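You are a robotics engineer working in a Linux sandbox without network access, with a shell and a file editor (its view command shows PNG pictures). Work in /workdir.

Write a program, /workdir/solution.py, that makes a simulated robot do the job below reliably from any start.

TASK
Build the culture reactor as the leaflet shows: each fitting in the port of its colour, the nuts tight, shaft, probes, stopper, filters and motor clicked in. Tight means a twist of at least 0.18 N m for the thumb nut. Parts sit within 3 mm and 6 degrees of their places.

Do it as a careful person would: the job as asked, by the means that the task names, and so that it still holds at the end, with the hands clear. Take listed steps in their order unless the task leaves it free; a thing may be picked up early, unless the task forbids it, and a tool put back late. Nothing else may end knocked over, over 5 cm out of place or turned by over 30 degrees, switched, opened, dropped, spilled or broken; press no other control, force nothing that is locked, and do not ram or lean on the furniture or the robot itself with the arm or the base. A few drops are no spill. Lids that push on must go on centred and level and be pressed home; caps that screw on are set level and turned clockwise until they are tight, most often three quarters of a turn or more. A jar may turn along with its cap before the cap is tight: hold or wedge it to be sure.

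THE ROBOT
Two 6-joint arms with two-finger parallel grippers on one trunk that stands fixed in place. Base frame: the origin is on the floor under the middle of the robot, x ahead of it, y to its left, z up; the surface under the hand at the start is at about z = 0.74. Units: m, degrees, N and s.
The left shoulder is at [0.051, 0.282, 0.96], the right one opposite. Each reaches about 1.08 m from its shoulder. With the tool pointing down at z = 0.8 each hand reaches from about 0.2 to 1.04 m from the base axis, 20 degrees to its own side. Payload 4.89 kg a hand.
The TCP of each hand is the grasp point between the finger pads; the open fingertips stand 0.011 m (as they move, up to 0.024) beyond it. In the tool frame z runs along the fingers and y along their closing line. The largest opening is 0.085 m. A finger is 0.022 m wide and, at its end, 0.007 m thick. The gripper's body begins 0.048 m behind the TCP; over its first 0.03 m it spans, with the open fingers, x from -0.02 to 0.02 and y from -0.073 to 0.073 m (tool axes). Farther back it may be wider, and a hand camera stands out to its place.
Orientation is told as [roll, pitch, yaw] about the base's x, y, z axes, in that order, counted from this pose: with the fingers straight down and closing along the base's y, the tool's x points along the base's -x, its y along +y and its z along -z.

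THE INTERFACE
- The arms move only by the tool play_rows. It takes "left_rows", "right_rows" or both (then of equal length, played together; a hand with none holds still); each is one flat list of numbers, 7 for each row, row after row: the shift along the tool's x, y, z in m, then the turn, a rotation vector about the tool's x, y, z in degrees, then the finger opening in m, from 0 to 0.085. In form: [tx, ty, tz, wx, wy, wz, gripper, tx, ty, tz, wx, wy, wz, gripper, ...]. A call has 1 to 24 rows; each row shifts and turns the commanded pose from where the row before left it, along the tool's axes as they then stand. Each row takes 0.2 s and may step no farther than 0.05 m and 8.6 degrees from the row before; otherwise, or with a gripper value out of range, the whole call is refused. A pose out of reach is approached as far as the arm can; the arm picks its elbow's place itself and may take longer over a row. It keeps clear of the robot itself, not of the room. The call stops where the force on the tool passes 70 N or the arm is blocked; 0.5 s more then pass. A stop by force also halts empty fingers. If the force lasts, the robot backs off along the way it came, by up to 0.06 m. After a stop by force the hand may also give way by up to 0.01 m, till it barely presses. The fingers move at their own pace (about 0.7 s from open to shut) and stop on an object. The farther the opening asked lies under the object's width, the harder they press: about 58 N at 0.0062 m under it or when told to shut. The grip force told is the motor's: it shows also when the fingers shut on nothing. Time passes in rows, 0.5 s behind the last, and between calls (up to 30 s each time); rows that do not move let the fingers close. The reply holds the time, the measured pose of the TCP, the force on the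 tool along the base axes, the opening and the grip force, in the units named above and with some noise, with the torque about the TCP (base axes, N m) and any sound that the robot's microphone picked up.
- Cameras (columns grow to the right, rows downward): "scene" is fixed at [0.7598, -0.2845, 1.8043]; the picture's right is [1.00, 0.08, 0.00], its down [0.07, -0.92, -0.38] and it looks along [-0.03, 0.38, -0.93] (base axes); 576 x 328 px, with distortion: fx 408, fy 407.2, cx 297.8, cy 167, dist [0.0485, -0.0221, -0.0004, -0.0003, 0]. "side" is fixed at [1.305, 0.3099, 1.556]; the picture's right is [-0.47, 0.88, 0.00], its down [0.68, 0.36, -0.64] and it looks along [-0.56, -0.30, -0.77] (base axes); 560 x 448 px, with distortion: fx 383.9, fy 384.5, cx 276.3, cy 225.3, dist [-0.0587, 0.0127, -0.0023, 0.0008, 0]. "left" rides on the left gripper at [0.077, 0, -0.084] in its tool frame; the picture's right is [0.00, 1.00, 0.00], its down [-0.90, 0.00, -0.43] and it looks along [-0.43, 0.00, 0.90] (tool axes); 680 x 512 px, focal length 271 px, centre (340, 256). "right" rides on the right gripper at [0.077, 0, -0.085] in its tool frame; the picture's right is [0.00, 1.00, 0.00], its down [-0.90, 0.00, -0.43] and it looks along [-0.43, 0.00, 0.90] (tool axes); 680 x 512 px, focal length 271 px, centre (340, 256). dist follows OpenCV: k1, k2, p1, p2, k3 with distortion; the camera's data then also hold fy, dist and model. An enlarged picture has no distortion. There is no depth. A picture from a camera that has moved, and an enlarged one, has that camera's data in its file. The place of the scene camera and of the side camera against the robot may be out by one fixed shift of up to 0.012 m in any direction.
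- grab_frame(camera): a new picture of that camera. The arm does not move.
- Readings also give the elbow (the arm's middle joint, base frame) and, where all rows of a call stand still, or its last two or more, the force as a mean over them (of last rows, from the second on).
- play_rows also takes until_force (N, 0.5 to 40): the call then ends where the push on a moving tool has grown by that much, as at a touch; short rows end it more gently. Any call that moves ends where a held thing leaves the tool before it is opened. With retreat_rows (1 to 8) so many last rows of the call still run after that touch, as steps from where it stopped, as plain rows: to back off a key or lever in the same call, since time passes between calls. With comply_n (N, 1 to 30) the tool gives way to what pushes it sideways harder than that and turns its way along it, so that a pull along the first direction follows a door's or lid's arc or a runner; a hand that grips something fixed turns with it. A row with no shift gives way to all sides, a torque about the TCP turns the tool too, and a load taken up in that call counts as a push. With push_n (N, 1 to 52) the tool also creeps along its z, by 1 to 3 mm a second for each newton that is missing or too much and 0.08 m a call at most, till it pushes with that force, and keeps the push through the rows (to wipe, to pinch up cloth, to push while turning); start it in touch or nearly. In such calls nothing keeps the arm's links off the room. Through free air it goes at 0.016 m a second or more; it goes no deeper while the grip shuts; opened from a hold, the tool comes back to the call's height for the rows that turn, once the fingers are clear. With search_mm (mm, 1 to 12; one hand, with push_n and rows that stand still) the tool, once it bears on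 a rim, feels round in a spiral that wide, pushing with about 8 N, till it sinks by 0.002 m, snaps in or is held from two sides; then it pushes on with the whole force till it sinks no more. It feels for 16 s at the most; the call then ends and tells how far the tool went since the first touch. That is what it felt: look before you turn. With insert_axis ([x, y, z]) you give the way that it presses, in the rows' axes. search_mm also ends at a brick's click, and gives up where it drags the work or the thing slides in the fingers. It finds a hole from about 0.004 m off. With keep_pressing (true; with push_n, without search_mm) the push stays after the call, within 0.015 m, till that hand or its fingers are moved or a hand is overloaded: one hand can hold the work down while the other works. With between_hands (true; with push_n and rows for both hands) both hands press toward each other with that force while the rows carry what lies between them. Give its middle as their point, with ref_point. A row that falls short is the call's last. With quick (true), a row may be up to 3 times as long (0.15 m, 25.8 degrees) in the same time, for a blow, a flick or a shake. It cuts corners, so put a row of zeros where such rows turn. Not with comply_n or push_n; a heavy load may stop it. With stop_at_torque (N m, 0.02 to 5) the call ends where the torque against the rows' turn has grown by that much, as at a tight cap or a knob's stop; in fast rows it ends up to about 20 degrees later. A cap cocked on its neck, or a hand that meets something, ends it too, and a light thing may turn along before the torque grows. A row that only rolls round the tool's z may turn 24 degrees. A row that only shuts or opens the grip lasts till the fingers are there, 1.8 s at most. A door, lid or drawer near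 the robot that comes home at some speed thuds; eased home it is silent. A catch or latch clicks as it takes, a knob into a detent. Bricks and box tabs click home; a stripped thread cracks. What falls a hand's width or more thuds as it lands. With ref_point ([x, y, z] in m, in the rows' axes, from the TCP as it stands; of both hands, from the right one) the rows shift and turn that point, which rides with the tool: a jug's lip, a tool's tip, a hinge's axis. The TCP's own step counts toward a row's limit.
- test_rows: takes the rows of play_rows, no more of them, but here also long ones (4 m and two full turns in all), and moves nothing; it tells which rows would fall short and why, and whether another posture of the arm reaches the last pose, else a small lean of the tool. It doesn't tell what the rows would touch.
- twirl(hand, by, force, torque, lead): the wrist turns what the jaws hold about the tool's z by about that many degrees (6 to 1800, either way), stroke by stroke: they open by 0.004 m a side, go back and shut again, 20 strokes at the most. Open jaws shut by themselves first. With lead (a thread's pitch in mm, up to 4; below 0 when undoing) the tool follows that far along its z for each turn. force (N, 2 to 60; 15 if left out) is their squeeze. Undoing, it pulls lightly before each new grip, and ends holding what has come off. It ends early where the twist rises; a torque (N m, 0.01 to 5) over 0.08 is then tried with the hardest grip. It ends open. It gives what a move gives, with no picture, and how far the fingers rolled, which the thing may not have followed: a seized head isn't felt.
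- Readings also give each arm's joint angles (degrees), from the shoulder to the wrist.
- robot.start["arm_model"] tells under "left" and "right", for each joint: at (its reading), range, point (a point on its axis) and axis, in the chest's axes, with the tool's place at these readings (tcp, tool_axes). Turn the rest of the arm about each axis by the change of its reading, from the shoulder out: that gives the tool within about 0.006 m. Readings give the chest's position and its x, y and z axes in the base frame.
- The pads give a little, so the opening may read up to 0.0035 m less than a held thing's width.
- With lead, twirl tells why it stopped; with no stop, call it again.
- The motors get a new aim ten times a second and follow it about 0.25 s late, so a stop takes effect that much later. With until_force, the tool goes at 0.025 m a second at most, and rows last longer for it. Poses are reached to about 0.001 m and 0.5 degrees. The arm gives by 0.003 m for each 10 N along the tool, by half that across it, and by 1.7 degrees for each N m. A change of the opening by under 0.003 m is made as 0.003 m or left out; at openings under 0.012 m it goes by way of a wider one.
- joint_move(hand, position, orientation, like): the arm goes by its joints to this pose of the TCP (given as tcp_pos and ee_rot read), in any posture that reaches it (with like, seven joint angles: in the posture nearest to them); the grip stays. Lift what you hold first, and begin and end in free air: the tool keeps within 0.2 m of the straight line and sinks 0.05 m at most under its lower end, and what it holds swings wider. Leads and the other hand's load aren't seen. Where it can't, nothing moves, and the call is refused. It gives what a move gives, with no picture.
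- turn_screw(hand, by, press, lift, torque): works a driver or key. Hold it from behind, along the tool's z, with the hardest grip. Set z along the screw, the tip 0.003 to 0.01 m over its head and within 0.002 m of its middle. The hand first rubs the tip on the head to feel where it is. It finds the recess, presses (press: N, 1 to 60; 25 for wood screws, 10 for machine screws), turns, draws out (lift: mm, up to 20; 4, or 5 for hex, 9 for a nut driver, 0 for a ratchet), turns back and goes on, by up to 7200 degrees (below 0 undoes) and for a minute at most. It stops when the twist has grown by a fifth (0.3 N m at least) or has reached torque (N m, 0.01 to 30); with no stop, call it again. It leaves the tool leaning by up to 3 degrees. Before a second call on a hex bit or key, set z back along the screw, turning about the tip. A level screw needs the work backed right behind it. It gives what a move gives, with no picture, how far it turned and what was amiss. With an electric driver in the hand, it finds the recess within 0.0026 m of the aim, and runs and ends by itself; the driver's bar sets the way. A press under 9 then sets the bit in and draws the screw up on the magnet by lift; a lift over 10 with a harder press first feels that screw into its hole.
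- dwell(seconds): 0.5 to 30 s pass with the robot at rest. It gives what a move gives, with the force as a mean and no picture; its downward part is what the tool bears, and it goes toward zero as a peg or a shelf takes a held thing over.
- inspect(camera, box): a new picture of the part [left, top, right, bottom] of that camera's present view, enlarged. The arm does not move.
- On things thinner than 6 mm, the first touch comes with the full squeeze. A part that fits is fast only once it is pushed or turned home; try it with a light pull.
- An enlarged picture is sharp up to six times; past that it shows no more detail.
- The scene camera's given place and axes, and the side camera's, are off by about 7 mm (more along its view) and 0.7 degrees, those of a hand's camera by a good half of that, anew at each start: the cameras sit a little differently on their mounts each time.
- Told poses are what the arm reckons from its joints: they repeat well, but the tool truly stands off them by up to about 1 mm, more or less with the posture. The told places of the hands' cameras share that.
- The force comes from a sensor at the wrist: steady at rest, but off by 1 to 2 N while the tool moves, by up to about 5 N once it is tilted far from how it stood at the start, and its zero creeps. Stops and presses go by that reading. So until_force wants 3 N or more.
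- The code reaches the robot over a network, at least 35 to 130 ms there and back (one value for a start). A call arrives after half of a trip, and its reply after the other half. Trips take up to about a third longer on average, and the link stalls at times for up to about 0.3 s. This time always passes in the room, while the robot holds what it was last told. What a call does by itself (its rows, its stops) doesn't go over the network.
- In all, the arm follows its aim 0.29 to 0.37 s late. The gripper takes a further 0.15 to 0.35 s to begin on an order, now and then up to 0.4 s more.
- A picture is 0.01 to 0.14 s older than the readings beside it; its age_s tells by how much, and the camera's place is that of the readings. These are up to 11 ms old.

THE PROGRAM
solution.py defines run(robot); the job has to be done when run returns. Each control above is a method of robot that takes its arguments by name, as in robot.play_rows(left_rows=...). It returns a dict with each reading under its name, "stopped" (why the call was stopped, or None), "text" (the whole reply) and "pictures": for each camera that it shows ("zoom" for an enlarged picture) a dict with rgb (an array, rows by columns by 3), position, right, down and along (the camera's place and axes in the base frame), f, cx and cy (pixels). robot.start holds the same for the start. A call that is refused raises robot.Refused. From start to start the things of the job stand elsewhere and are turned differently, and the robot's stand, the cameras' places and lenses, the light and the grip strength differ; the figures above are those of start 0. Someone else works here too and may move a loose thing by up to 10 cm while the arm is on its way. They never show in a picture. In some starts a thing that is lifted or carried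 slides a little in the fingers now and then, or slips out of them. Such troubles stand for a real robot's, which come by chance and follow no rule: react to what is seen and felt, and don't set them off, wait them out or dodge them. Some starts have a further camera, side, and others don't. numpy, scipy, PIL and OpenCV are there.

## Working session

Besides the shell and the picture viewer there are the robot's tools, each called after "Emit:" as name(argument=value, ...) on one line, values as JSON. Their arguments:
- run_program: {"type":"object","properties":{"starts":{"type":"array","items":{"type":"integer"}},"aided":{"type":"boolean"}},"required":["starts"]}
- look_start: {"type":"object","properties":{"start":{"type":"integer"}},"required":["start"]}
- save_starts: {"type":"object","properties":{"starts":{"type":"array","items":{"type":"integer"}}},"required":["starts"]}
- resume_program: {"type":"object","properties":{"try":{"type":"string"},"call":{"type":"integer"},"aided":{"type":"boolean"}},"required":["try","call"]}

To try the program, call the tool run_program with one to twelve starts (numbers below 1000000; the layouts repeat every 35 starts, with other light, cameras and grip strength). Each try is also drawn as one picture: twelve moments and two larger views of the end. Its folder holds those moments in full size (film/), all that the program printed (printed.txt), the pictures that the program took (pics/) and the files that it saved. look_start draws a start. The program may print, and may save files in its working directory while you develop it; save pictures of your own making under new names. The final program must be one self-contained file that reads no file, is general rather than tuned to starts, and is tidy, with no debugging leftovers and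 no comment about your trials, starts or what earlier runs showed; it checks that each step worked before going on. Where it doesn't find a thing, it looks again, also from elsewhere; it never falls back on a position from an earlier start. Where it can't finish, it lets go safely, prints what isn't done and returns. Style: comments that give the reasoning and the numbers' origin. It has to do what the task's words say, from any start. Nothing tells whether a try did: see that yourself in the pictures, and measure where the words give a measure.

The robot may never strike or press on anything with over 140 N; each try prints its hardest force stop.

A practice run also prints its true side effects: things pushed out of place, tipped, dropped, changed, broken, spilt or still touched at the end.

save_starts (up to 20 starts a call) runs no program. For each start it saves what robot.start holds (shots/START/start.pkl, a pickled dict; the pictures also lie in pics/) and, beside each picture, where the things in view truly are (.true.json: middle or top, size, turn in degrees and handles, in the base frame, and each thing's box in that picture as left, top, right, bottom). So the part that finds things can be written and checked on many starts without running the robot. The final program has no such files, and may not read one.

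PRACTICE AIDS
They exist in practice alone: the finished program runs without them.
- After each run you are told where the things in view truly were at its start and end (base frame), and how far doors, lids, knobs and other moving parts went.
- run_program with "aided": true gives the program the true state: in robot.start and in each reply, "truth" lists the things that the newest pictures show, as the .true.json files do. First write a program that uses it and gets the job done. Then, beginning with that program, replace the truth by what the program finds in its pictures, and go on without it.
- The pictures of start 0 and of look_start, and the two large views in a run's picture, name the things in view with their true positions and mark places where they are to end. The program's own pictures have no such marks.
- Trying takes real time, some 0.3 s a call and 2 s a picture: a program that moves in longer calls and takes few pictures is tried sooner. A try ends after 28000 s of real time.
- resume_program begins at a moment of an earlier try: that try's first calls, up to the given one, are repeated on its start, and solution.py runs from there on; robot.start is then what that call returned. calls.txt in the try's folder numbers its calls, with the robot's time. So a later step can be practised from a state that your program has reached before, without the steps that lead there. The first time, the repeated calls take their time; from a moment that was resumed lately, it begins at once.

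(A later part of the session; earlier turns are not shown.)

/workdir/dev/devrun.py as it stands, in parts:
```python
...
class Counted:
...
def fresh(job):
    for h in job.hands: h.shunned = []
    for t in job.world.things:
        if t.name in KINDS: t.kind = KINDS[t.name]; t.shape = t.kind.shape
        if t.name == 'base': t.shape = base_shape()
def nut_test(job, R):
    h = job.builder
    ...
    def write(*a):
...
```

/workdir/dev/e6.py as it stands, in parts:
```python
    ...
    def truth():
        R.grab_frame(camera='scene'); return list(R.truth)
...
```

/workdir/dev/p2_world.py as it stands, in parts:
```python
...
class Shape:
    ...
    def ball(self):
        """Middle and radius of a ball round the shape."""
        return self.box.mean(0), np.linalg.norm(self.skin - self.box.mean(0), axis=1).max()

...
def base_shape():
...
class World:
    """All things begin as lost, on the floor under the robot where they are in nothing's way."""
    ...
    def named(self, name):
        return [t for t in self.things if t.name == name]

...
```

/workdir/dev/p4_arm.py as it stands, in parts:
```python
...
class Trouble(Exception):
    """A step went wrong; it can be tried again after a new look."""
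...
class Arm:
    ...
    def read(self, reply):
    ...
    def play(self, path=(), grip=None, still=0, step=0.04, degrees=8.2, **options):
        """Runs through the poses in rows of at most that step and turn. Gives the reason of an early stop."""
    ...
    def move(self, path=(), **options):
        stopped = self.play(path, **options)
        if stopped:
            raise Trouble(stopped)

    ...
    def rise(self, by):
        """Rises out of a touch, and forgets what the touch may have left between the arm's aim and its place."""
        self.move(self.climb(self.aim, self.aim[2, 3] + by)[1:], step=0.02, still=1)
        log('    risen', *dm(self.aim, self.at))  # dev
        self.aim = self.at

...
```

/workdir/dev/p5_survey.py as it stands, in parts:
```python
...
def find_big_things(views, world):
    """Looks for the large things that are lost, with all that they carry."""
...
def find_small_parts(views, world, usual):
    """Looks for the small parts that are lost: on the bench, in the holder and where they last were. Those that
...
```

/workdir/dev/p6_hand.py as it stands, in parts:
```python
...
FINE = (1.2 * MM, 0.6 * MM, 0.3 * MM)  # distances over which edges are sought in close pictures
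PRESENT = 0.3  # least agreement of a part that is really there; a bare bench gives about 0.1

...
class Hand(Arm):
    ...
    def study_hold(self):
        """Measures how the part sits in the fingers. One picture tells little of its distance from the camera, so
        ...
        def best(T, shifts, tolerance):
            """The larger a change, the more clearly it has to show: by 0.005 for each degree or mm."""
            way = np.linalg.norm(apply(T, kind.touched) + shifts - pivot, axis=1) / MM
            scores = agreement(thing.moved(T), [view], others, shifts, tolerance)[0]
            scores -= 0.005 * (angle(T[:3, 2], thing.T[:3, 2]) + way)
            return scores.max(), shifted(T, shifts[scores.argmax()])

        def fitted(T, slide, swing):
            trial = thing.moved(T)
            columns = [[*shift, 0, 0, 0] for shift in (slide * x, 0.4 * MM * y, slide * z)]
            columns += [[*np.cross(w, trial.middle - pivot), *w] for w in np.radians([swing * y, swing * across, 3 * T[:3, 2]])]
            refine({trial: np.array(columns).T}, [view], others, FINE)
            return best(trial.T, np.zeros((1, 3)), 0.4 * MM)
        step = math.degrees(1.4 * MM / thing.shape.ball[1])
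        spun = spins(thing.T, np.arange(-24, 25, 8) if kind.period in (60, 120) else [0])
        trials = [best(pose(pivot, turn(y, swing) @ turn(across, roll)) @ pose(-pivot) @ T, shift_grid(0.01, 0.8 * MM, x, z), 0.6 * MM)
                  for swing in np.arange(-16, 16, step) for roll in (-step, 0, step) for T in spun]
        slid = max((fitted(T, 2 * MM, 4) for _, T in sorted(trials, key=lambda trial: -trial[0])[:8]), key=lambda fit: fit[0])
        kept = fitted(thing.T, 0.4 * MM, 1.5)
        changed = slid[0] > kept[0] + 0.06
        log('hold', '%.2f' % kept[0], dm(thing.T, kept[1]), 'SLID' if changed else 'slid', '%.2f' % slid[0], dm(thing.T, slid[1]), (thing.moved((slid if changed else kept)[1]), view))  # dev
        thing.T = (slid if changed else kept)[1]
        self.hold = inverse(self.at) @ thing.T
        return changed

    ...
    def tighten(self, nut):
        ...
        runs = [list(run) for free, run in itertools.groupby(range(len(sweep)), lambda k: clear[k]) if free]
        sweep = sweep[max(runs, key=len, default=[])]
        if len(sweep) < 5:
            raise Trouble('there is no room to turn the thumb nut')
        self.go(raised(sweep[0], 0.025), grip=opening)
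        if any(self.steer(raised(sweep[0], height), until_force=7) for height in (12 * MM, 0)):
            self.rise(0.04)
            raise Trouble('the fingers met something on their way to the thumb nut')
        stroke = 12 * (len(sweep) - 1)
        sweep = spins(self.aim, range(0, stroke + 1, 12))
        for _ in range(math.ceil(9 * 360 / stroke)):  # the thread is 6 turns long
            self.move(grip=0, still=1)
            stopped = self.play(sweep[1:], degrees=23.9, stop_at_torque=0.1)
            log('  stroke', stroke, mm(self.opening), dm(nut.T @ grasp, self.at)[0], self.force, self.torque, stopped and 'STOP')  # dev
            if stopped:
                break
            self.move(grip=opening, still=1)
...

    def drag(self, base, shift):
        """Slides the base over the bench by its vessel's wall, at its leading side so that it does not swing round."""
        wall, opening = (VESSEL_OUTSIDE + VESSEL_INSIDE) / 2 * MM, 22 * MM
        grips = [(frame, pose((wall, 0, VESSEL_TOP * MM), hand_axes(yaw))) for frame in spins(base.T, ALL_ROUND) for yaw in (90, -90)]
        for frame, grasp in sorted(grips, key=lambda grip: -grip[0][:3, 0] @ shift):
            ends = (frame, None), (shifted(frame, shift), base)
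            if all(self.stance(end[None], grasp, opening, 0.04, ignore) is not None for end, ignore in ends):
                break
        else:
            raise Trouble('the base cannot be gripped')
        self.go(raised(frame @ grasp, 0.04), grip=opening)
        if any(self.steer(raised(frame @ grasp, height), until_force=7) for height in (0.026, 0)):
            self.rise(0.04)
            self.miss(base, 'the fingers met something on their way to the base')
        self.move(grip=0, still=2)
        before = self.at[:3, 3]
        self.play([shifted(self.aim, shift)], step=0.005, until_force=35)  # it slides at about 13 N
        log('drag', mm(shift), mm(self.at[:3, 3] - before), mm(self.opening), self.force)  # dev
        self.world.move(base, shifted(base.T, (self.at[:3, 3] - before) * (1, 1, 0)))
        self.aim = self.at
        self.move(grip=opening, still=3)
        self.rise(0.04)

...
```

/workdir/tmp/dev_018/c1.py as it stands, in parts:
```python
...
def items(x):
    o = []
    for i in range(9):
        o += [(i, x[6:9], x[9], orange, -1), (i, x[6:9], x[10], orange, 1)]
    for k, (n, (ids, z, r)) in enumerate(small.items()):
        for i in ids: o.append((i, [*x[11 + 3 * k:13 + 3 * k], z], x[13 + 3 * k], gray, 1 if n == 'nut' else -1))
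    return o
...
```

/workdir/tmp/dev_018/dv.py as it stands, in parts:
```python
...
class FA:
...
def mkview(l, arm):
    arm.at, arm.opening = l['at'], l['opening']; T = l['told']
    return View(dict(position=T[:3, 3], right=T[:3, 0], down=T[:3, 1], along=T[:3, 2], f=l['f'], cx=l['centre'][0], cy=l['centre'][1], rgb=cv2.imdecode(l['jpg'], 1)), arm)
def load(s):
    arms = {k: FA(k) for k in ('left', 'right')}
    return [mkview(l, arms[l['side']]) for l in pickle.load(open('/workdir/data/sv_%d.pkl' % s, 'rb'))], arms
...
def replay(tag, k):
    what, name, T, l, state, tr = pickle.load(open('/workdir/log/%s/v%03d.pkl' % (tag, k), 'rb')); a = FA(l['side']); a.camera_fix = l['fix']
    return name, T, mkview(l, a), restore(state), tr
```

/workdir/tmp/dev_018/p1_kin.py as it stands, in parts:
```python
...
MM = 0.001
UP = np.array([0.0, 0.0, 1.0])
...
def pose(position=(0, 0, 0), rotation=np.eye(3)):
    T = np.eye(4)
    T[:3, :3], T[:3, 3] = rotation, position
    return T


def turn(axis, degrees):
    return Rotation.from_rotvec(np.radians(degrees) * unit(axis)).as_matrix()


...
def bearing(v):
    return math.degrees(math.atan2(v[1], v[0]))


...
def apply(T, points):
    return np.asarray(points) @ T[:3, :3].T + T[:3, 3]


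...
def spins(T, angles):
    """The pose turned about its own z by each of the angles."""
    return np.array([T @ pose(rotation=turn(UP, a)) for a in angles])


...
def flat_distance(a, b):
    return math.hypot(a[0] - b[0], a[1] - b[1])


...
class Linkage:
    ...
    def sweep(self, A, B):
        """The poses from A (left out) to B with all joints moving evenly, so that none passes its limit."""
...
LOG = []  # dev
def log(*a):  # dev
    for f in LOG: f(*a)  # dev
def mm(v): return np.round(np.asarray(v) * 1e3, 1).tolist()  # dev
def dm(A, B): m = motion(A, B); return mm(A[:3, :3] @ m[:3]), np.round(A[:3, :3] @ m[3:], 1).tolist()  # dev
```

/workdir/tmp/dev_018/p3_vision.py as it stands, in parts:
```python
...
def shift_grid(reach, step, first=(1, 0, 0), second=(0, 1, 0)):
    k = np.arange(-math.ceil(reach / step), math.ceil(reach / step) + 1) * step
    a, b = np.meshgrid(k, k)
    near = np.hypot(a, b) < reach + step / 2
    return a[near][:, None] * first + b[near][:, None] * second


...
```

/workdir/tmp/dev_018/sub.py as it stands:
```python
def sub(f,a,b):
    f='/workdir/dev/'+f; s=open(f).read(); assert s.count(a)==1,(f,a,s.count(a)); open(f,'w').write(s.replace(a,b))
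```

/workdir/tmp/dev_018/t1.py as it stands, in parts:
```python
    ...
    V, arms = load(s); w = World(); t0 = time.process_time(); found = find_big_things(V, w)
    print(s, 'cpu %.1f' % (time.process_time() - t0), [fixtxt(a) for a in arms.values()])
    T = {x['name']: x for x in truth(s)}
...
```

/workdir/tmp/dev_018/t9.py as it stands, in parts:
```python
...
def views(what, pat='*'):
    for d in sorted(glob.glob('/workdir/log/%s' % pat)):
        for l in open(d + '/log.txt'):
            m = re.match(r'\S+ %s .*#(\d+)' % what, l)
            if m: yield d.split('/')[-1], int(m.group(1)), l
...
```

```bash
cd /workdir/dev; python - <<'E'
from sub import sub
s=open('p6_hand.py').read()
a=s.index("        stroke = 12 * (len(sweep) - 1)"); b=s.index("    def drag(self")
s=s[:a]+'''        sweep = spins(self.aim, 12 * np.arange(len(sweep)))

        def reached():
            return np.abs(sweep[:, :3, 0] - self.aim[:3, 0]).sum(1).argmin()
        # Fast strokes run it down till it drags on the gasket. From there it is turned step by step, till the
        # twist has twice read half as much again as what counts as tight.
        snug, proofs = False, 0
        for _ in range(math.ceil(9 * 360 / 12 / (len(sweep) - 1))):  # the thread is 6 turns long
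            idle = self.torque[2]
            self.move(grip=0, still=1)
            snug = snug or self.play(sweep[1:], degrees=23.9, stop_at_torque=0.1)
            twists = []  # dev
            for T in sweep[reached() + 1:]:
                self.move([T], degrees=23.9, still=3)
                proofs += self.torque[2] - idle > 1.5 * TWIST
                twists.append('%.2f' % (self.torque[2] - idle))  # dev
                if proofs == 2:
                    break
            log('  stroke', len(sweep), mm(self.opening), dm(nut.T @ grasp, self.at)[0], *twists)  # dev
            self.move(grip=opening, still=1)
            if proofs == 2:
                break
            self.move(sweep[:reached()][::-1], degrees=23.9, still=2)
        self.rise(0.04)
        if proofs < 2:
            raise Trouble('the thumb nut did not get tight')

'''+s[b:]
s=s.replace("PRESENT = 0.3 ", "TWIST = 0.18  # N m: what the task calls tight\nPRESENT = 0.3 ")
open('p6_hand.py','w').write(s)
sub('p6_hand.py', '''        spun = spins(thing.T, np.arange(-24, 25, 8) if kind.period in (60, 120) else [0])
        trials = [best(pose(pivot, turn(y, swing) @ turn(across, roll)) @ pose(-pivot) @ T, shift_grid(0.01, 0.8 * MM, x, z), 0.6 * MM)
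''', '''        slides = shift_grid(0.01, 0.8 * MM, x, z)
        spun = spins(thing.T, np.arange(-24, 25, round(2 * step)) if kind.period else [0])
        if kind.keyed:  # too many turns to try each with every swing
            spun = [thing.T, max(spun, key=lambda T: best(T, slides, 1.2 * MM)[0])]
        trials = [best(pose(pivot, turn(y, swing) @ turn(across, roll)) @ pose(-pivot) @ T, slides, 0.6 * MM)
''')
sub('devrun.py', "        if t.name == 'base': t.shape = base_shape()", "        if t.name == 'base': t.shape = base_shape()\n    job.__dict__.setdefault('done', {})")
E
cat t11.py; cat tr.py; ./py -c "
from p7_job import *
for k,v in KINDS.items(): print(k, round(v.shape.ball[1]*1e3), round(math.degrees(1.4*MM/v.shape.ball[1]),1), len(v.shape.skin))"; ls ../log/*/sv1.pkl | wc -l
```

```text
"""hold estimation on logged views, with and without a pretended slide"""
from t9 import *
from p6_hand import *
import p1_kin
cv2.setNumThreads(1); np.set_printoptions(precision=1, suppress=True)
def hand(tag, k):
    name, T, v, w, tr = replay(tag, k); h = Hand.__new__(Hand); h.world, h.at = w, v.hand.T
    h.held = min(w.named(name), key=lambda t: np.linalg.norm(t.T[:3, 3] - T[:3, 3])); h.look = lambda *a: v
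    return h, v
rng = np.random.default_rng(int(sys.argv[1])); R = collections.defaultdict(list); out = []
p1_kin.LOG[:] = [lambda *a: out.append(' '.join(map(str, a[:-1])))]
L = list(views('hold', sys.argv[2] if sys.argv[2:] else '018*')); t0 = time.process_time(); n = 0
for tag, k, l in L[int(sys.argv[1]) % 2::2]:
    h, v = hand(tag, k); t = h.held; T0 = t.T
    if t.name == 'motor' and len(R['motor']) > 10: continue
    ch = h.study_hold(); T1 = t.T; n += 1
    if ch: print('changed', tag, k, t.name, out[-1]); cv2.imwrite('/workdir/tmp/h_%s_%d.jpg' % (tag[9:], k), overlay(v, [t], h.world.apart_from(t))); continue
    for _ in range(2):
        x, y, z = h.at[:3, :3].T; pv = apply(T1, t.kind.touched); a = rng.uniform(0, 6.3); d = rng.uniform(2, 5) * MM * (x * np.cos(a) + z * np.sin(a)); sw = rng.normal() * 5
        t.T = pose(pv + d, turn(y, sw) @ turn(np.cross(y, T1[:3, 2]), rng.normal() * 4 * (t.name == "filter"))) @ pose(-pv) @ T1 @ pose(rotation=turn(UP, rng.uniform(-15, 15) * (t.name != 'head plate')))
        ch = h.study_hold(); n += 1; e = t.T[:3, 3] - T1[:3, 3]
        R[t.name].append('%.1f/%.0f%s' % (np.linalg.norm(e[:2]) / MM, angle(t.T[:3, 2], T1[:3, 2]), '' if ch else '!'))
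for k, s in R.items(): print(k, ' '.join(s))
print('cpu per call %.2f' % ((time.process_time() - t0) / n))
import json,glob
def truth(s):
    out={}
    for f in glob.glob('/workdir/shots/%d/pics/*.true.json'%s):
        t=json.load(open(f)); t=t if isinstance(t,list) else t.get('things',t)
        for x in t: out[(x['name'],tuple(x['centre']))]=x
    return list(out.values())
stirrer shaft 61 1.3 292
steel impeller 22 3.6 322
spacer sleeve 13 6.1 92
plastic impeller 22 3.6 226
head plate 97 0.8 910
thumb nut 16 5.0 101
drive coupling 14 5.9 79
blanking stopper 19 4.3 200
temperature probe 50 1.6 389
oxygen probe 55 1.5 409
acidity probe 55 1.5 409
vent condenser 44 1.8 372
air pipe 61 1.3 431
filter 16 5.1 176
motor 46 1.7 224
17
```

```bash
cd /workdir/dev; cat > t14.py <<'E'
"""plate hold with spins"""
from t9 import *
from p6_hand import *
import p1_kin
cv2.setNumThreads(1); np.set_printoptions(precision=1, suppress=True)
def hand(tag, k):
    name, T, v, w, tr = replay(tag, k); h = Hand.__new__(Hand); h.world, h.at = w, v.hand.T
    h.held = min(w.named(name), key=lambda t: np.linalg.norm(t.T[:3, 3] - T[:3, 3])); h.look = lambda *a: v
    return h, v, tr
out = []; p1_kin.LOG[:] = [lambda *a: out.append(' '.join(map(str, a[:-1])))]; rng = np.random.default_rng(0)
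for tag, k, l in views('hold', '019*'):
    h, v, tr = hand(tag, k); t = h.held
    if t.name != 'head plate': continue
    t0 = time.process_time(); h.study_hold(); T1 = t.T; tt = [x for x in tr if x['name'] == t.name][0]
    print(tag, k, out[-1], 'yaw %.1f true %s' % (bearing(T1[:3, 0]), tt['yaw']), 'cpu %.1f' % (time.process_time() - t0))
    x, y, z = h.at[:3, :3].T; pv = apply(T1, t.kind.touched); a = rng.uniform(0, 6.3); d = rng.uniform(2, 4) * MM * (x * np.cos(a) + z * np.sin(a)); sw = rng.normal() * 3
    t.T = pose(pv + d, turn(y, sw)) @ pose(-pv) @ T1 @ pose(rotation=turn(UP, rng.uniform(-18, 18))); h.study_hold(); print('     ', dm(T1, t.T))
E
./py t14.py 2>&1 | cut -c1-210
cat > t15.py <<'E'
"""first surveys against the truth"""
from dv import *
from p7_job import *
import p1_kin, glob, p5_survey
cv2.setNumThreads(1)
def first(f):
    L = pickle.load(open(f, 'rb')); L = L[0] if isinstance(L, tuple) else L; arms = {k: FA(k) for k in ('left', 'right')}
    return [mkview(l, arms[l['side']]) for l in L]
files = sorted(glob.glob('/workdir/log/0[12]*/sv1.pkl'))
for f in files[int(sys.argv[1])::2]:
    s = int(f.split('start')[1].split('/')[0]); V = first(f); w = World(); gains = {}
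    p1_kin.LOG[:] = [lambda *a: gains.__setitem__(tuple(a[2]), a[3].split()[-1])]
    t0 = time.process_time(); find_big_things(V, w); find_small_parts(V, w, True); T = truth(s % 35); out = []
    for t in w.things[1:]:
        c = [x for x in T if x['name'].endswith(t.name)]
        if t.lost: out.append(t.name + ' LOST')
        elif c and min(flat_distance(x['centre'], t.middle) for x in c) > .006: out.append(t.name + ' WRONG')
    print(f.split('/')[3], 'cpu %.0f' % (time.process_time() - t0), *out, '|', *['%s %s' % (t.name[:4], gains.get(tuple(mm(t.middle)), '')[1:]) for t in w.things if t.kind and not t.lost and t.name not in RACK and t.name != 'head plate'], flush=True)
E
(./py t15.py 0 > ../tmp/a.txt 2>&1 & ./py t15.py 1 > ../tmp/b.txt 2>&1; wait); cat ../tmp/a.txt ../tmp/b.txt | cut -c1-220
```

```text
019_start11 38 hold 0.86 ([0.1, 0.5, 0.2], [-0.0, -0.1, 0.2]) slid 0.85 ([0.2, 0.5, 0.3], [-0.0, -0.2, 0.2]) yaw 35.8 true 36.0 cpu 3.0
      ([0.0, 0.0, 0.1], [-0.2, -0.0, 0.0])
019_start2 32 hold 0.76 ([-0.1, 0.3, 0.3], [0.3, 0.1, -0.8]) slid 0.76 ([-0.3, 0.2, 0.5], [0.0, 0.7, -0.7]) yaw -135.4 true -135.0 cpu 3.6
      ([-0.2, -0.1, 0.2], [-0.5, 0.7, 0.0])
019_start22 31 hold 0.41 ([0.1, -0.3, -0.0], [0.3, -0.6, 0.3]) SLID 0.68 ([2.1, 0.6, 0.6], [2.0, -5.2, 4.0]) yaw 34.1 true 34.0 cpu 2.9
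      ([0.1, 0.1, -0.1], [0.7, -0.1, 0.0])
019_start22 34 hold 0.69 ([-1.1, -0.6, -0.3], [-0.3, 0.4, 0.1]) slid 0.70 ([-1.5, -0.7, 0.1], [-0.2, 0.4, 0.1]) yaw -177.4 true -177.0 cpu 3.4
      ([-0.5, -0.1, 0.5], [0.3, 0.0, 0.2])
019_start5 32 hold 0.72 ([-0.3, -0.2, 0.2], [-0.1, 0.2, -0.1]) slid 0.72 ([-0.4, -0.3, 0.2], [-0.1, 0.2, -0.1]) yaw -12.9 true -13.0 cpu 3.2
      ([-0.1, -0.1, -0.0], [-0.0, 0.0, -0.0])
019_start7 31 hold 0.47 ([0.2, 0.1, -0.1], [-0.3, 0.0, -0.3]) SLID 0.79 ([0.2, 0.5, -0.2], [0.4, -0.1, -4.8]) yaw -138.4 true -138.0 cpu 3.6
      ([-0.0, 0.0, -0.0], [0.0, 0.0, -0.0])
019_start7 33 hold 0.47 ([0.1, -0.6, 0.2], [-1.0, -0.3, 0.4]) SLID 0.79 ([-0.5, 0.1, 0.5], [-0.1, 1.1, -4.5]) yaw -137.8 true -138.0 cpu 3.4
      ([0.0, 0.0, 0.0], [0.0, -0.0, -0.0])
019_start7 35 hold 0.45 ([-0.3, -0.7, 0.3], [-0.6, 0.4, -0.6]) SLID 0.79 ([-0.4, 0.5, 2.2], [0.9, -0.0, -5.1]) yaw -125.1 true -125.0 cpu 3.2
      ([0.0, 0.0, 0.0], [-0.1, -0.0, 0.0])
019_start7 38 hold 0.76 ([0.0, 0.5, -0.0], [0.3, 0.2, 0.2]) slid 0.75 ([0.1, 0.5, 0.0], [0.3, 0.3, 0.2]) yaw -133.1 true -133.0 cpu 3.9
      ([0.0, 0.0, 0.0], [-0.0, 0.0, 0.0])
019_start8 28 hold 0.82 ([-0.3, -0.4, 0.1], [0.2, 0.3, 0.1]) slid 0.81 ([-0.3, -0.5, 0.1], [0.3, 0.4, 0.1]) yaw 158.6 true 159.0 cpu 2.7
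      ([-0.0, -0.0, 0.0], [0.1, 0.0, 0.0])
Still running in the background as job /tmp/bash_jobs.1000/0136a0004c8c (pid 6224).
```

```bash
cat /tmp/bash_jobs.1000/0136a0004c8c/rc 2>/dev/null; cd /workdir; tail -n 40 tmp/a.txt tmp/b.txt | cut -c1-200; ls dev; wc -l dev/p*.py; ps aux | grep -c python
```

```text
0
==> tmp/a.txt <==
018_start0 cpu 72 | stee .097 spac .175 plas .245 thum .171 thum .169 thum .167 driv .195 blan .068 filt .101 filt .101 moto .145
018_start26 cpu 58 | stee .166 spac .177 plas .241 thum .197 thum .180 thum .169 driv .250 blan .199 filt .197 filt .175 moto .312
018_start7 cpu 50 | stee .071 spac .179 plas .221 thum .151 thum .146 thum .123 driv .256 blan .166 filt .209 filt .200 moto .252
019_start11 cpu 69 | stee .200 spac .215 plas .206 thum .199 thum .144 thum .142 driv .234 blan .164 filt .188 filt .178 moto .231
019_start22 cpu 83 steel impeller LOST spacer sleeve WRONG | spac .125 plas .121 thum .130 thum .130 thum .116 driv .225 blan .081 filt .130 filt .097 moto .180
019_start7 cpu 38 | stee .073 spac .182 plas .229 thum .142 thum .139 thum .126 driv .225 blan .159 filt .197 filt .149 moto .202
020_start12 cpu 51 | stee .185 spac .182 plas .256 thum .236 thum .171 thum .113 driv .259 blan .156 filt .185 filt .136 moto .289
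020_start17 cpu 70 | stee .214 spac .248 plas .219 thum .216 thum .202 thum .161 driv .262 blan .150 filt .187 filt .186 moto .280
020_start20 cpu 42 | stee .143 spac .188 plas .256 thum .223 thum .204 thum .161 driv .267 blan .156 filt .179 filt .148 moto .271

==> tmp/b.txt <==
018_start22 cpu 82 steel impeller LOST spacer sleeve WRONG | spac .116 plas .127 thum .134 thum .126 thum .114 driv .234 blan .099 filt .134 filt .112 moto .182
018_start3 cpu 55 | stee .129 spac .175 plas .240 thum .177 thum .170 thum .153 driv .254 blan .167 filt .201 filt .176 moto .287
018_start9 cpu 68 | stee .142 spac .251 plas .244 thum .192 thum .167 thum .144 driv .240 blan .161 filt .235 filt .155 moto .303
019_start2 cpu 84 | stee .205 spac .123 plas .232 thum .204 thum .171 thum .134 driv .219 blan .207 filt .181 filt .073 moto .152
019_start5 cpu 46 | stee .202 spac .188 plas .271 thum .208 thum .195 thum .189 driv .267 blan .179 filt .180 filt .154 moto .261
019_start8 cpu 43 | stee .186 spac .241 plas .236 thum .238 thum .216 thum .160 driv .258 blan .215 filt .203 filt .161 moto .305
020_start14 cpu 44 | stee .207 spac .195 plas .250 thum .173 thum .155 thum .145 driv .266 blan .183 filt .181 filt .180 moto .293
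020_start19 cpu 47 | stee .192 spac .201 plas .248 thum .188 thum .187 thum .156 driv .263 blan .155 filt .217 filt .183 moto .254
__pycache__
c1.py
c2.py
c3.py
c4.py
d_survey.py
devrun.py
dv.py
e1.py
e2.py
e3.py
e4.py
e5.py
e6.py
e7.py
fake.py
last.sh
lib0.py
lib1.py
mont.py
old_p6.txt
old_p7.txt
p1_kin.py
p2_world.py
p3_vision.py
p4_arm.py
p5_survey.py
p6_hand.py
p7_job.py
py
rep.sh
showlog.py
side.py
sub.py
t1.py
t10.py
t11.py
t12.py
t13.py
t14.py
t15.py
t2.py
t3.py
t4.py
t5.py
t6.py
t7.py
t8.py
t9.py
tr.py
vis0.py
   177 dev/p1_kin.py
   428 dev/p2_world.py
   199 dev/p3_vision.py
   189 dev/p4_arm.py
   240 dev/p5_survey.py
   399 dev/p6_hand.py
   328 dev/p7_job.py
  1960 total
2
```

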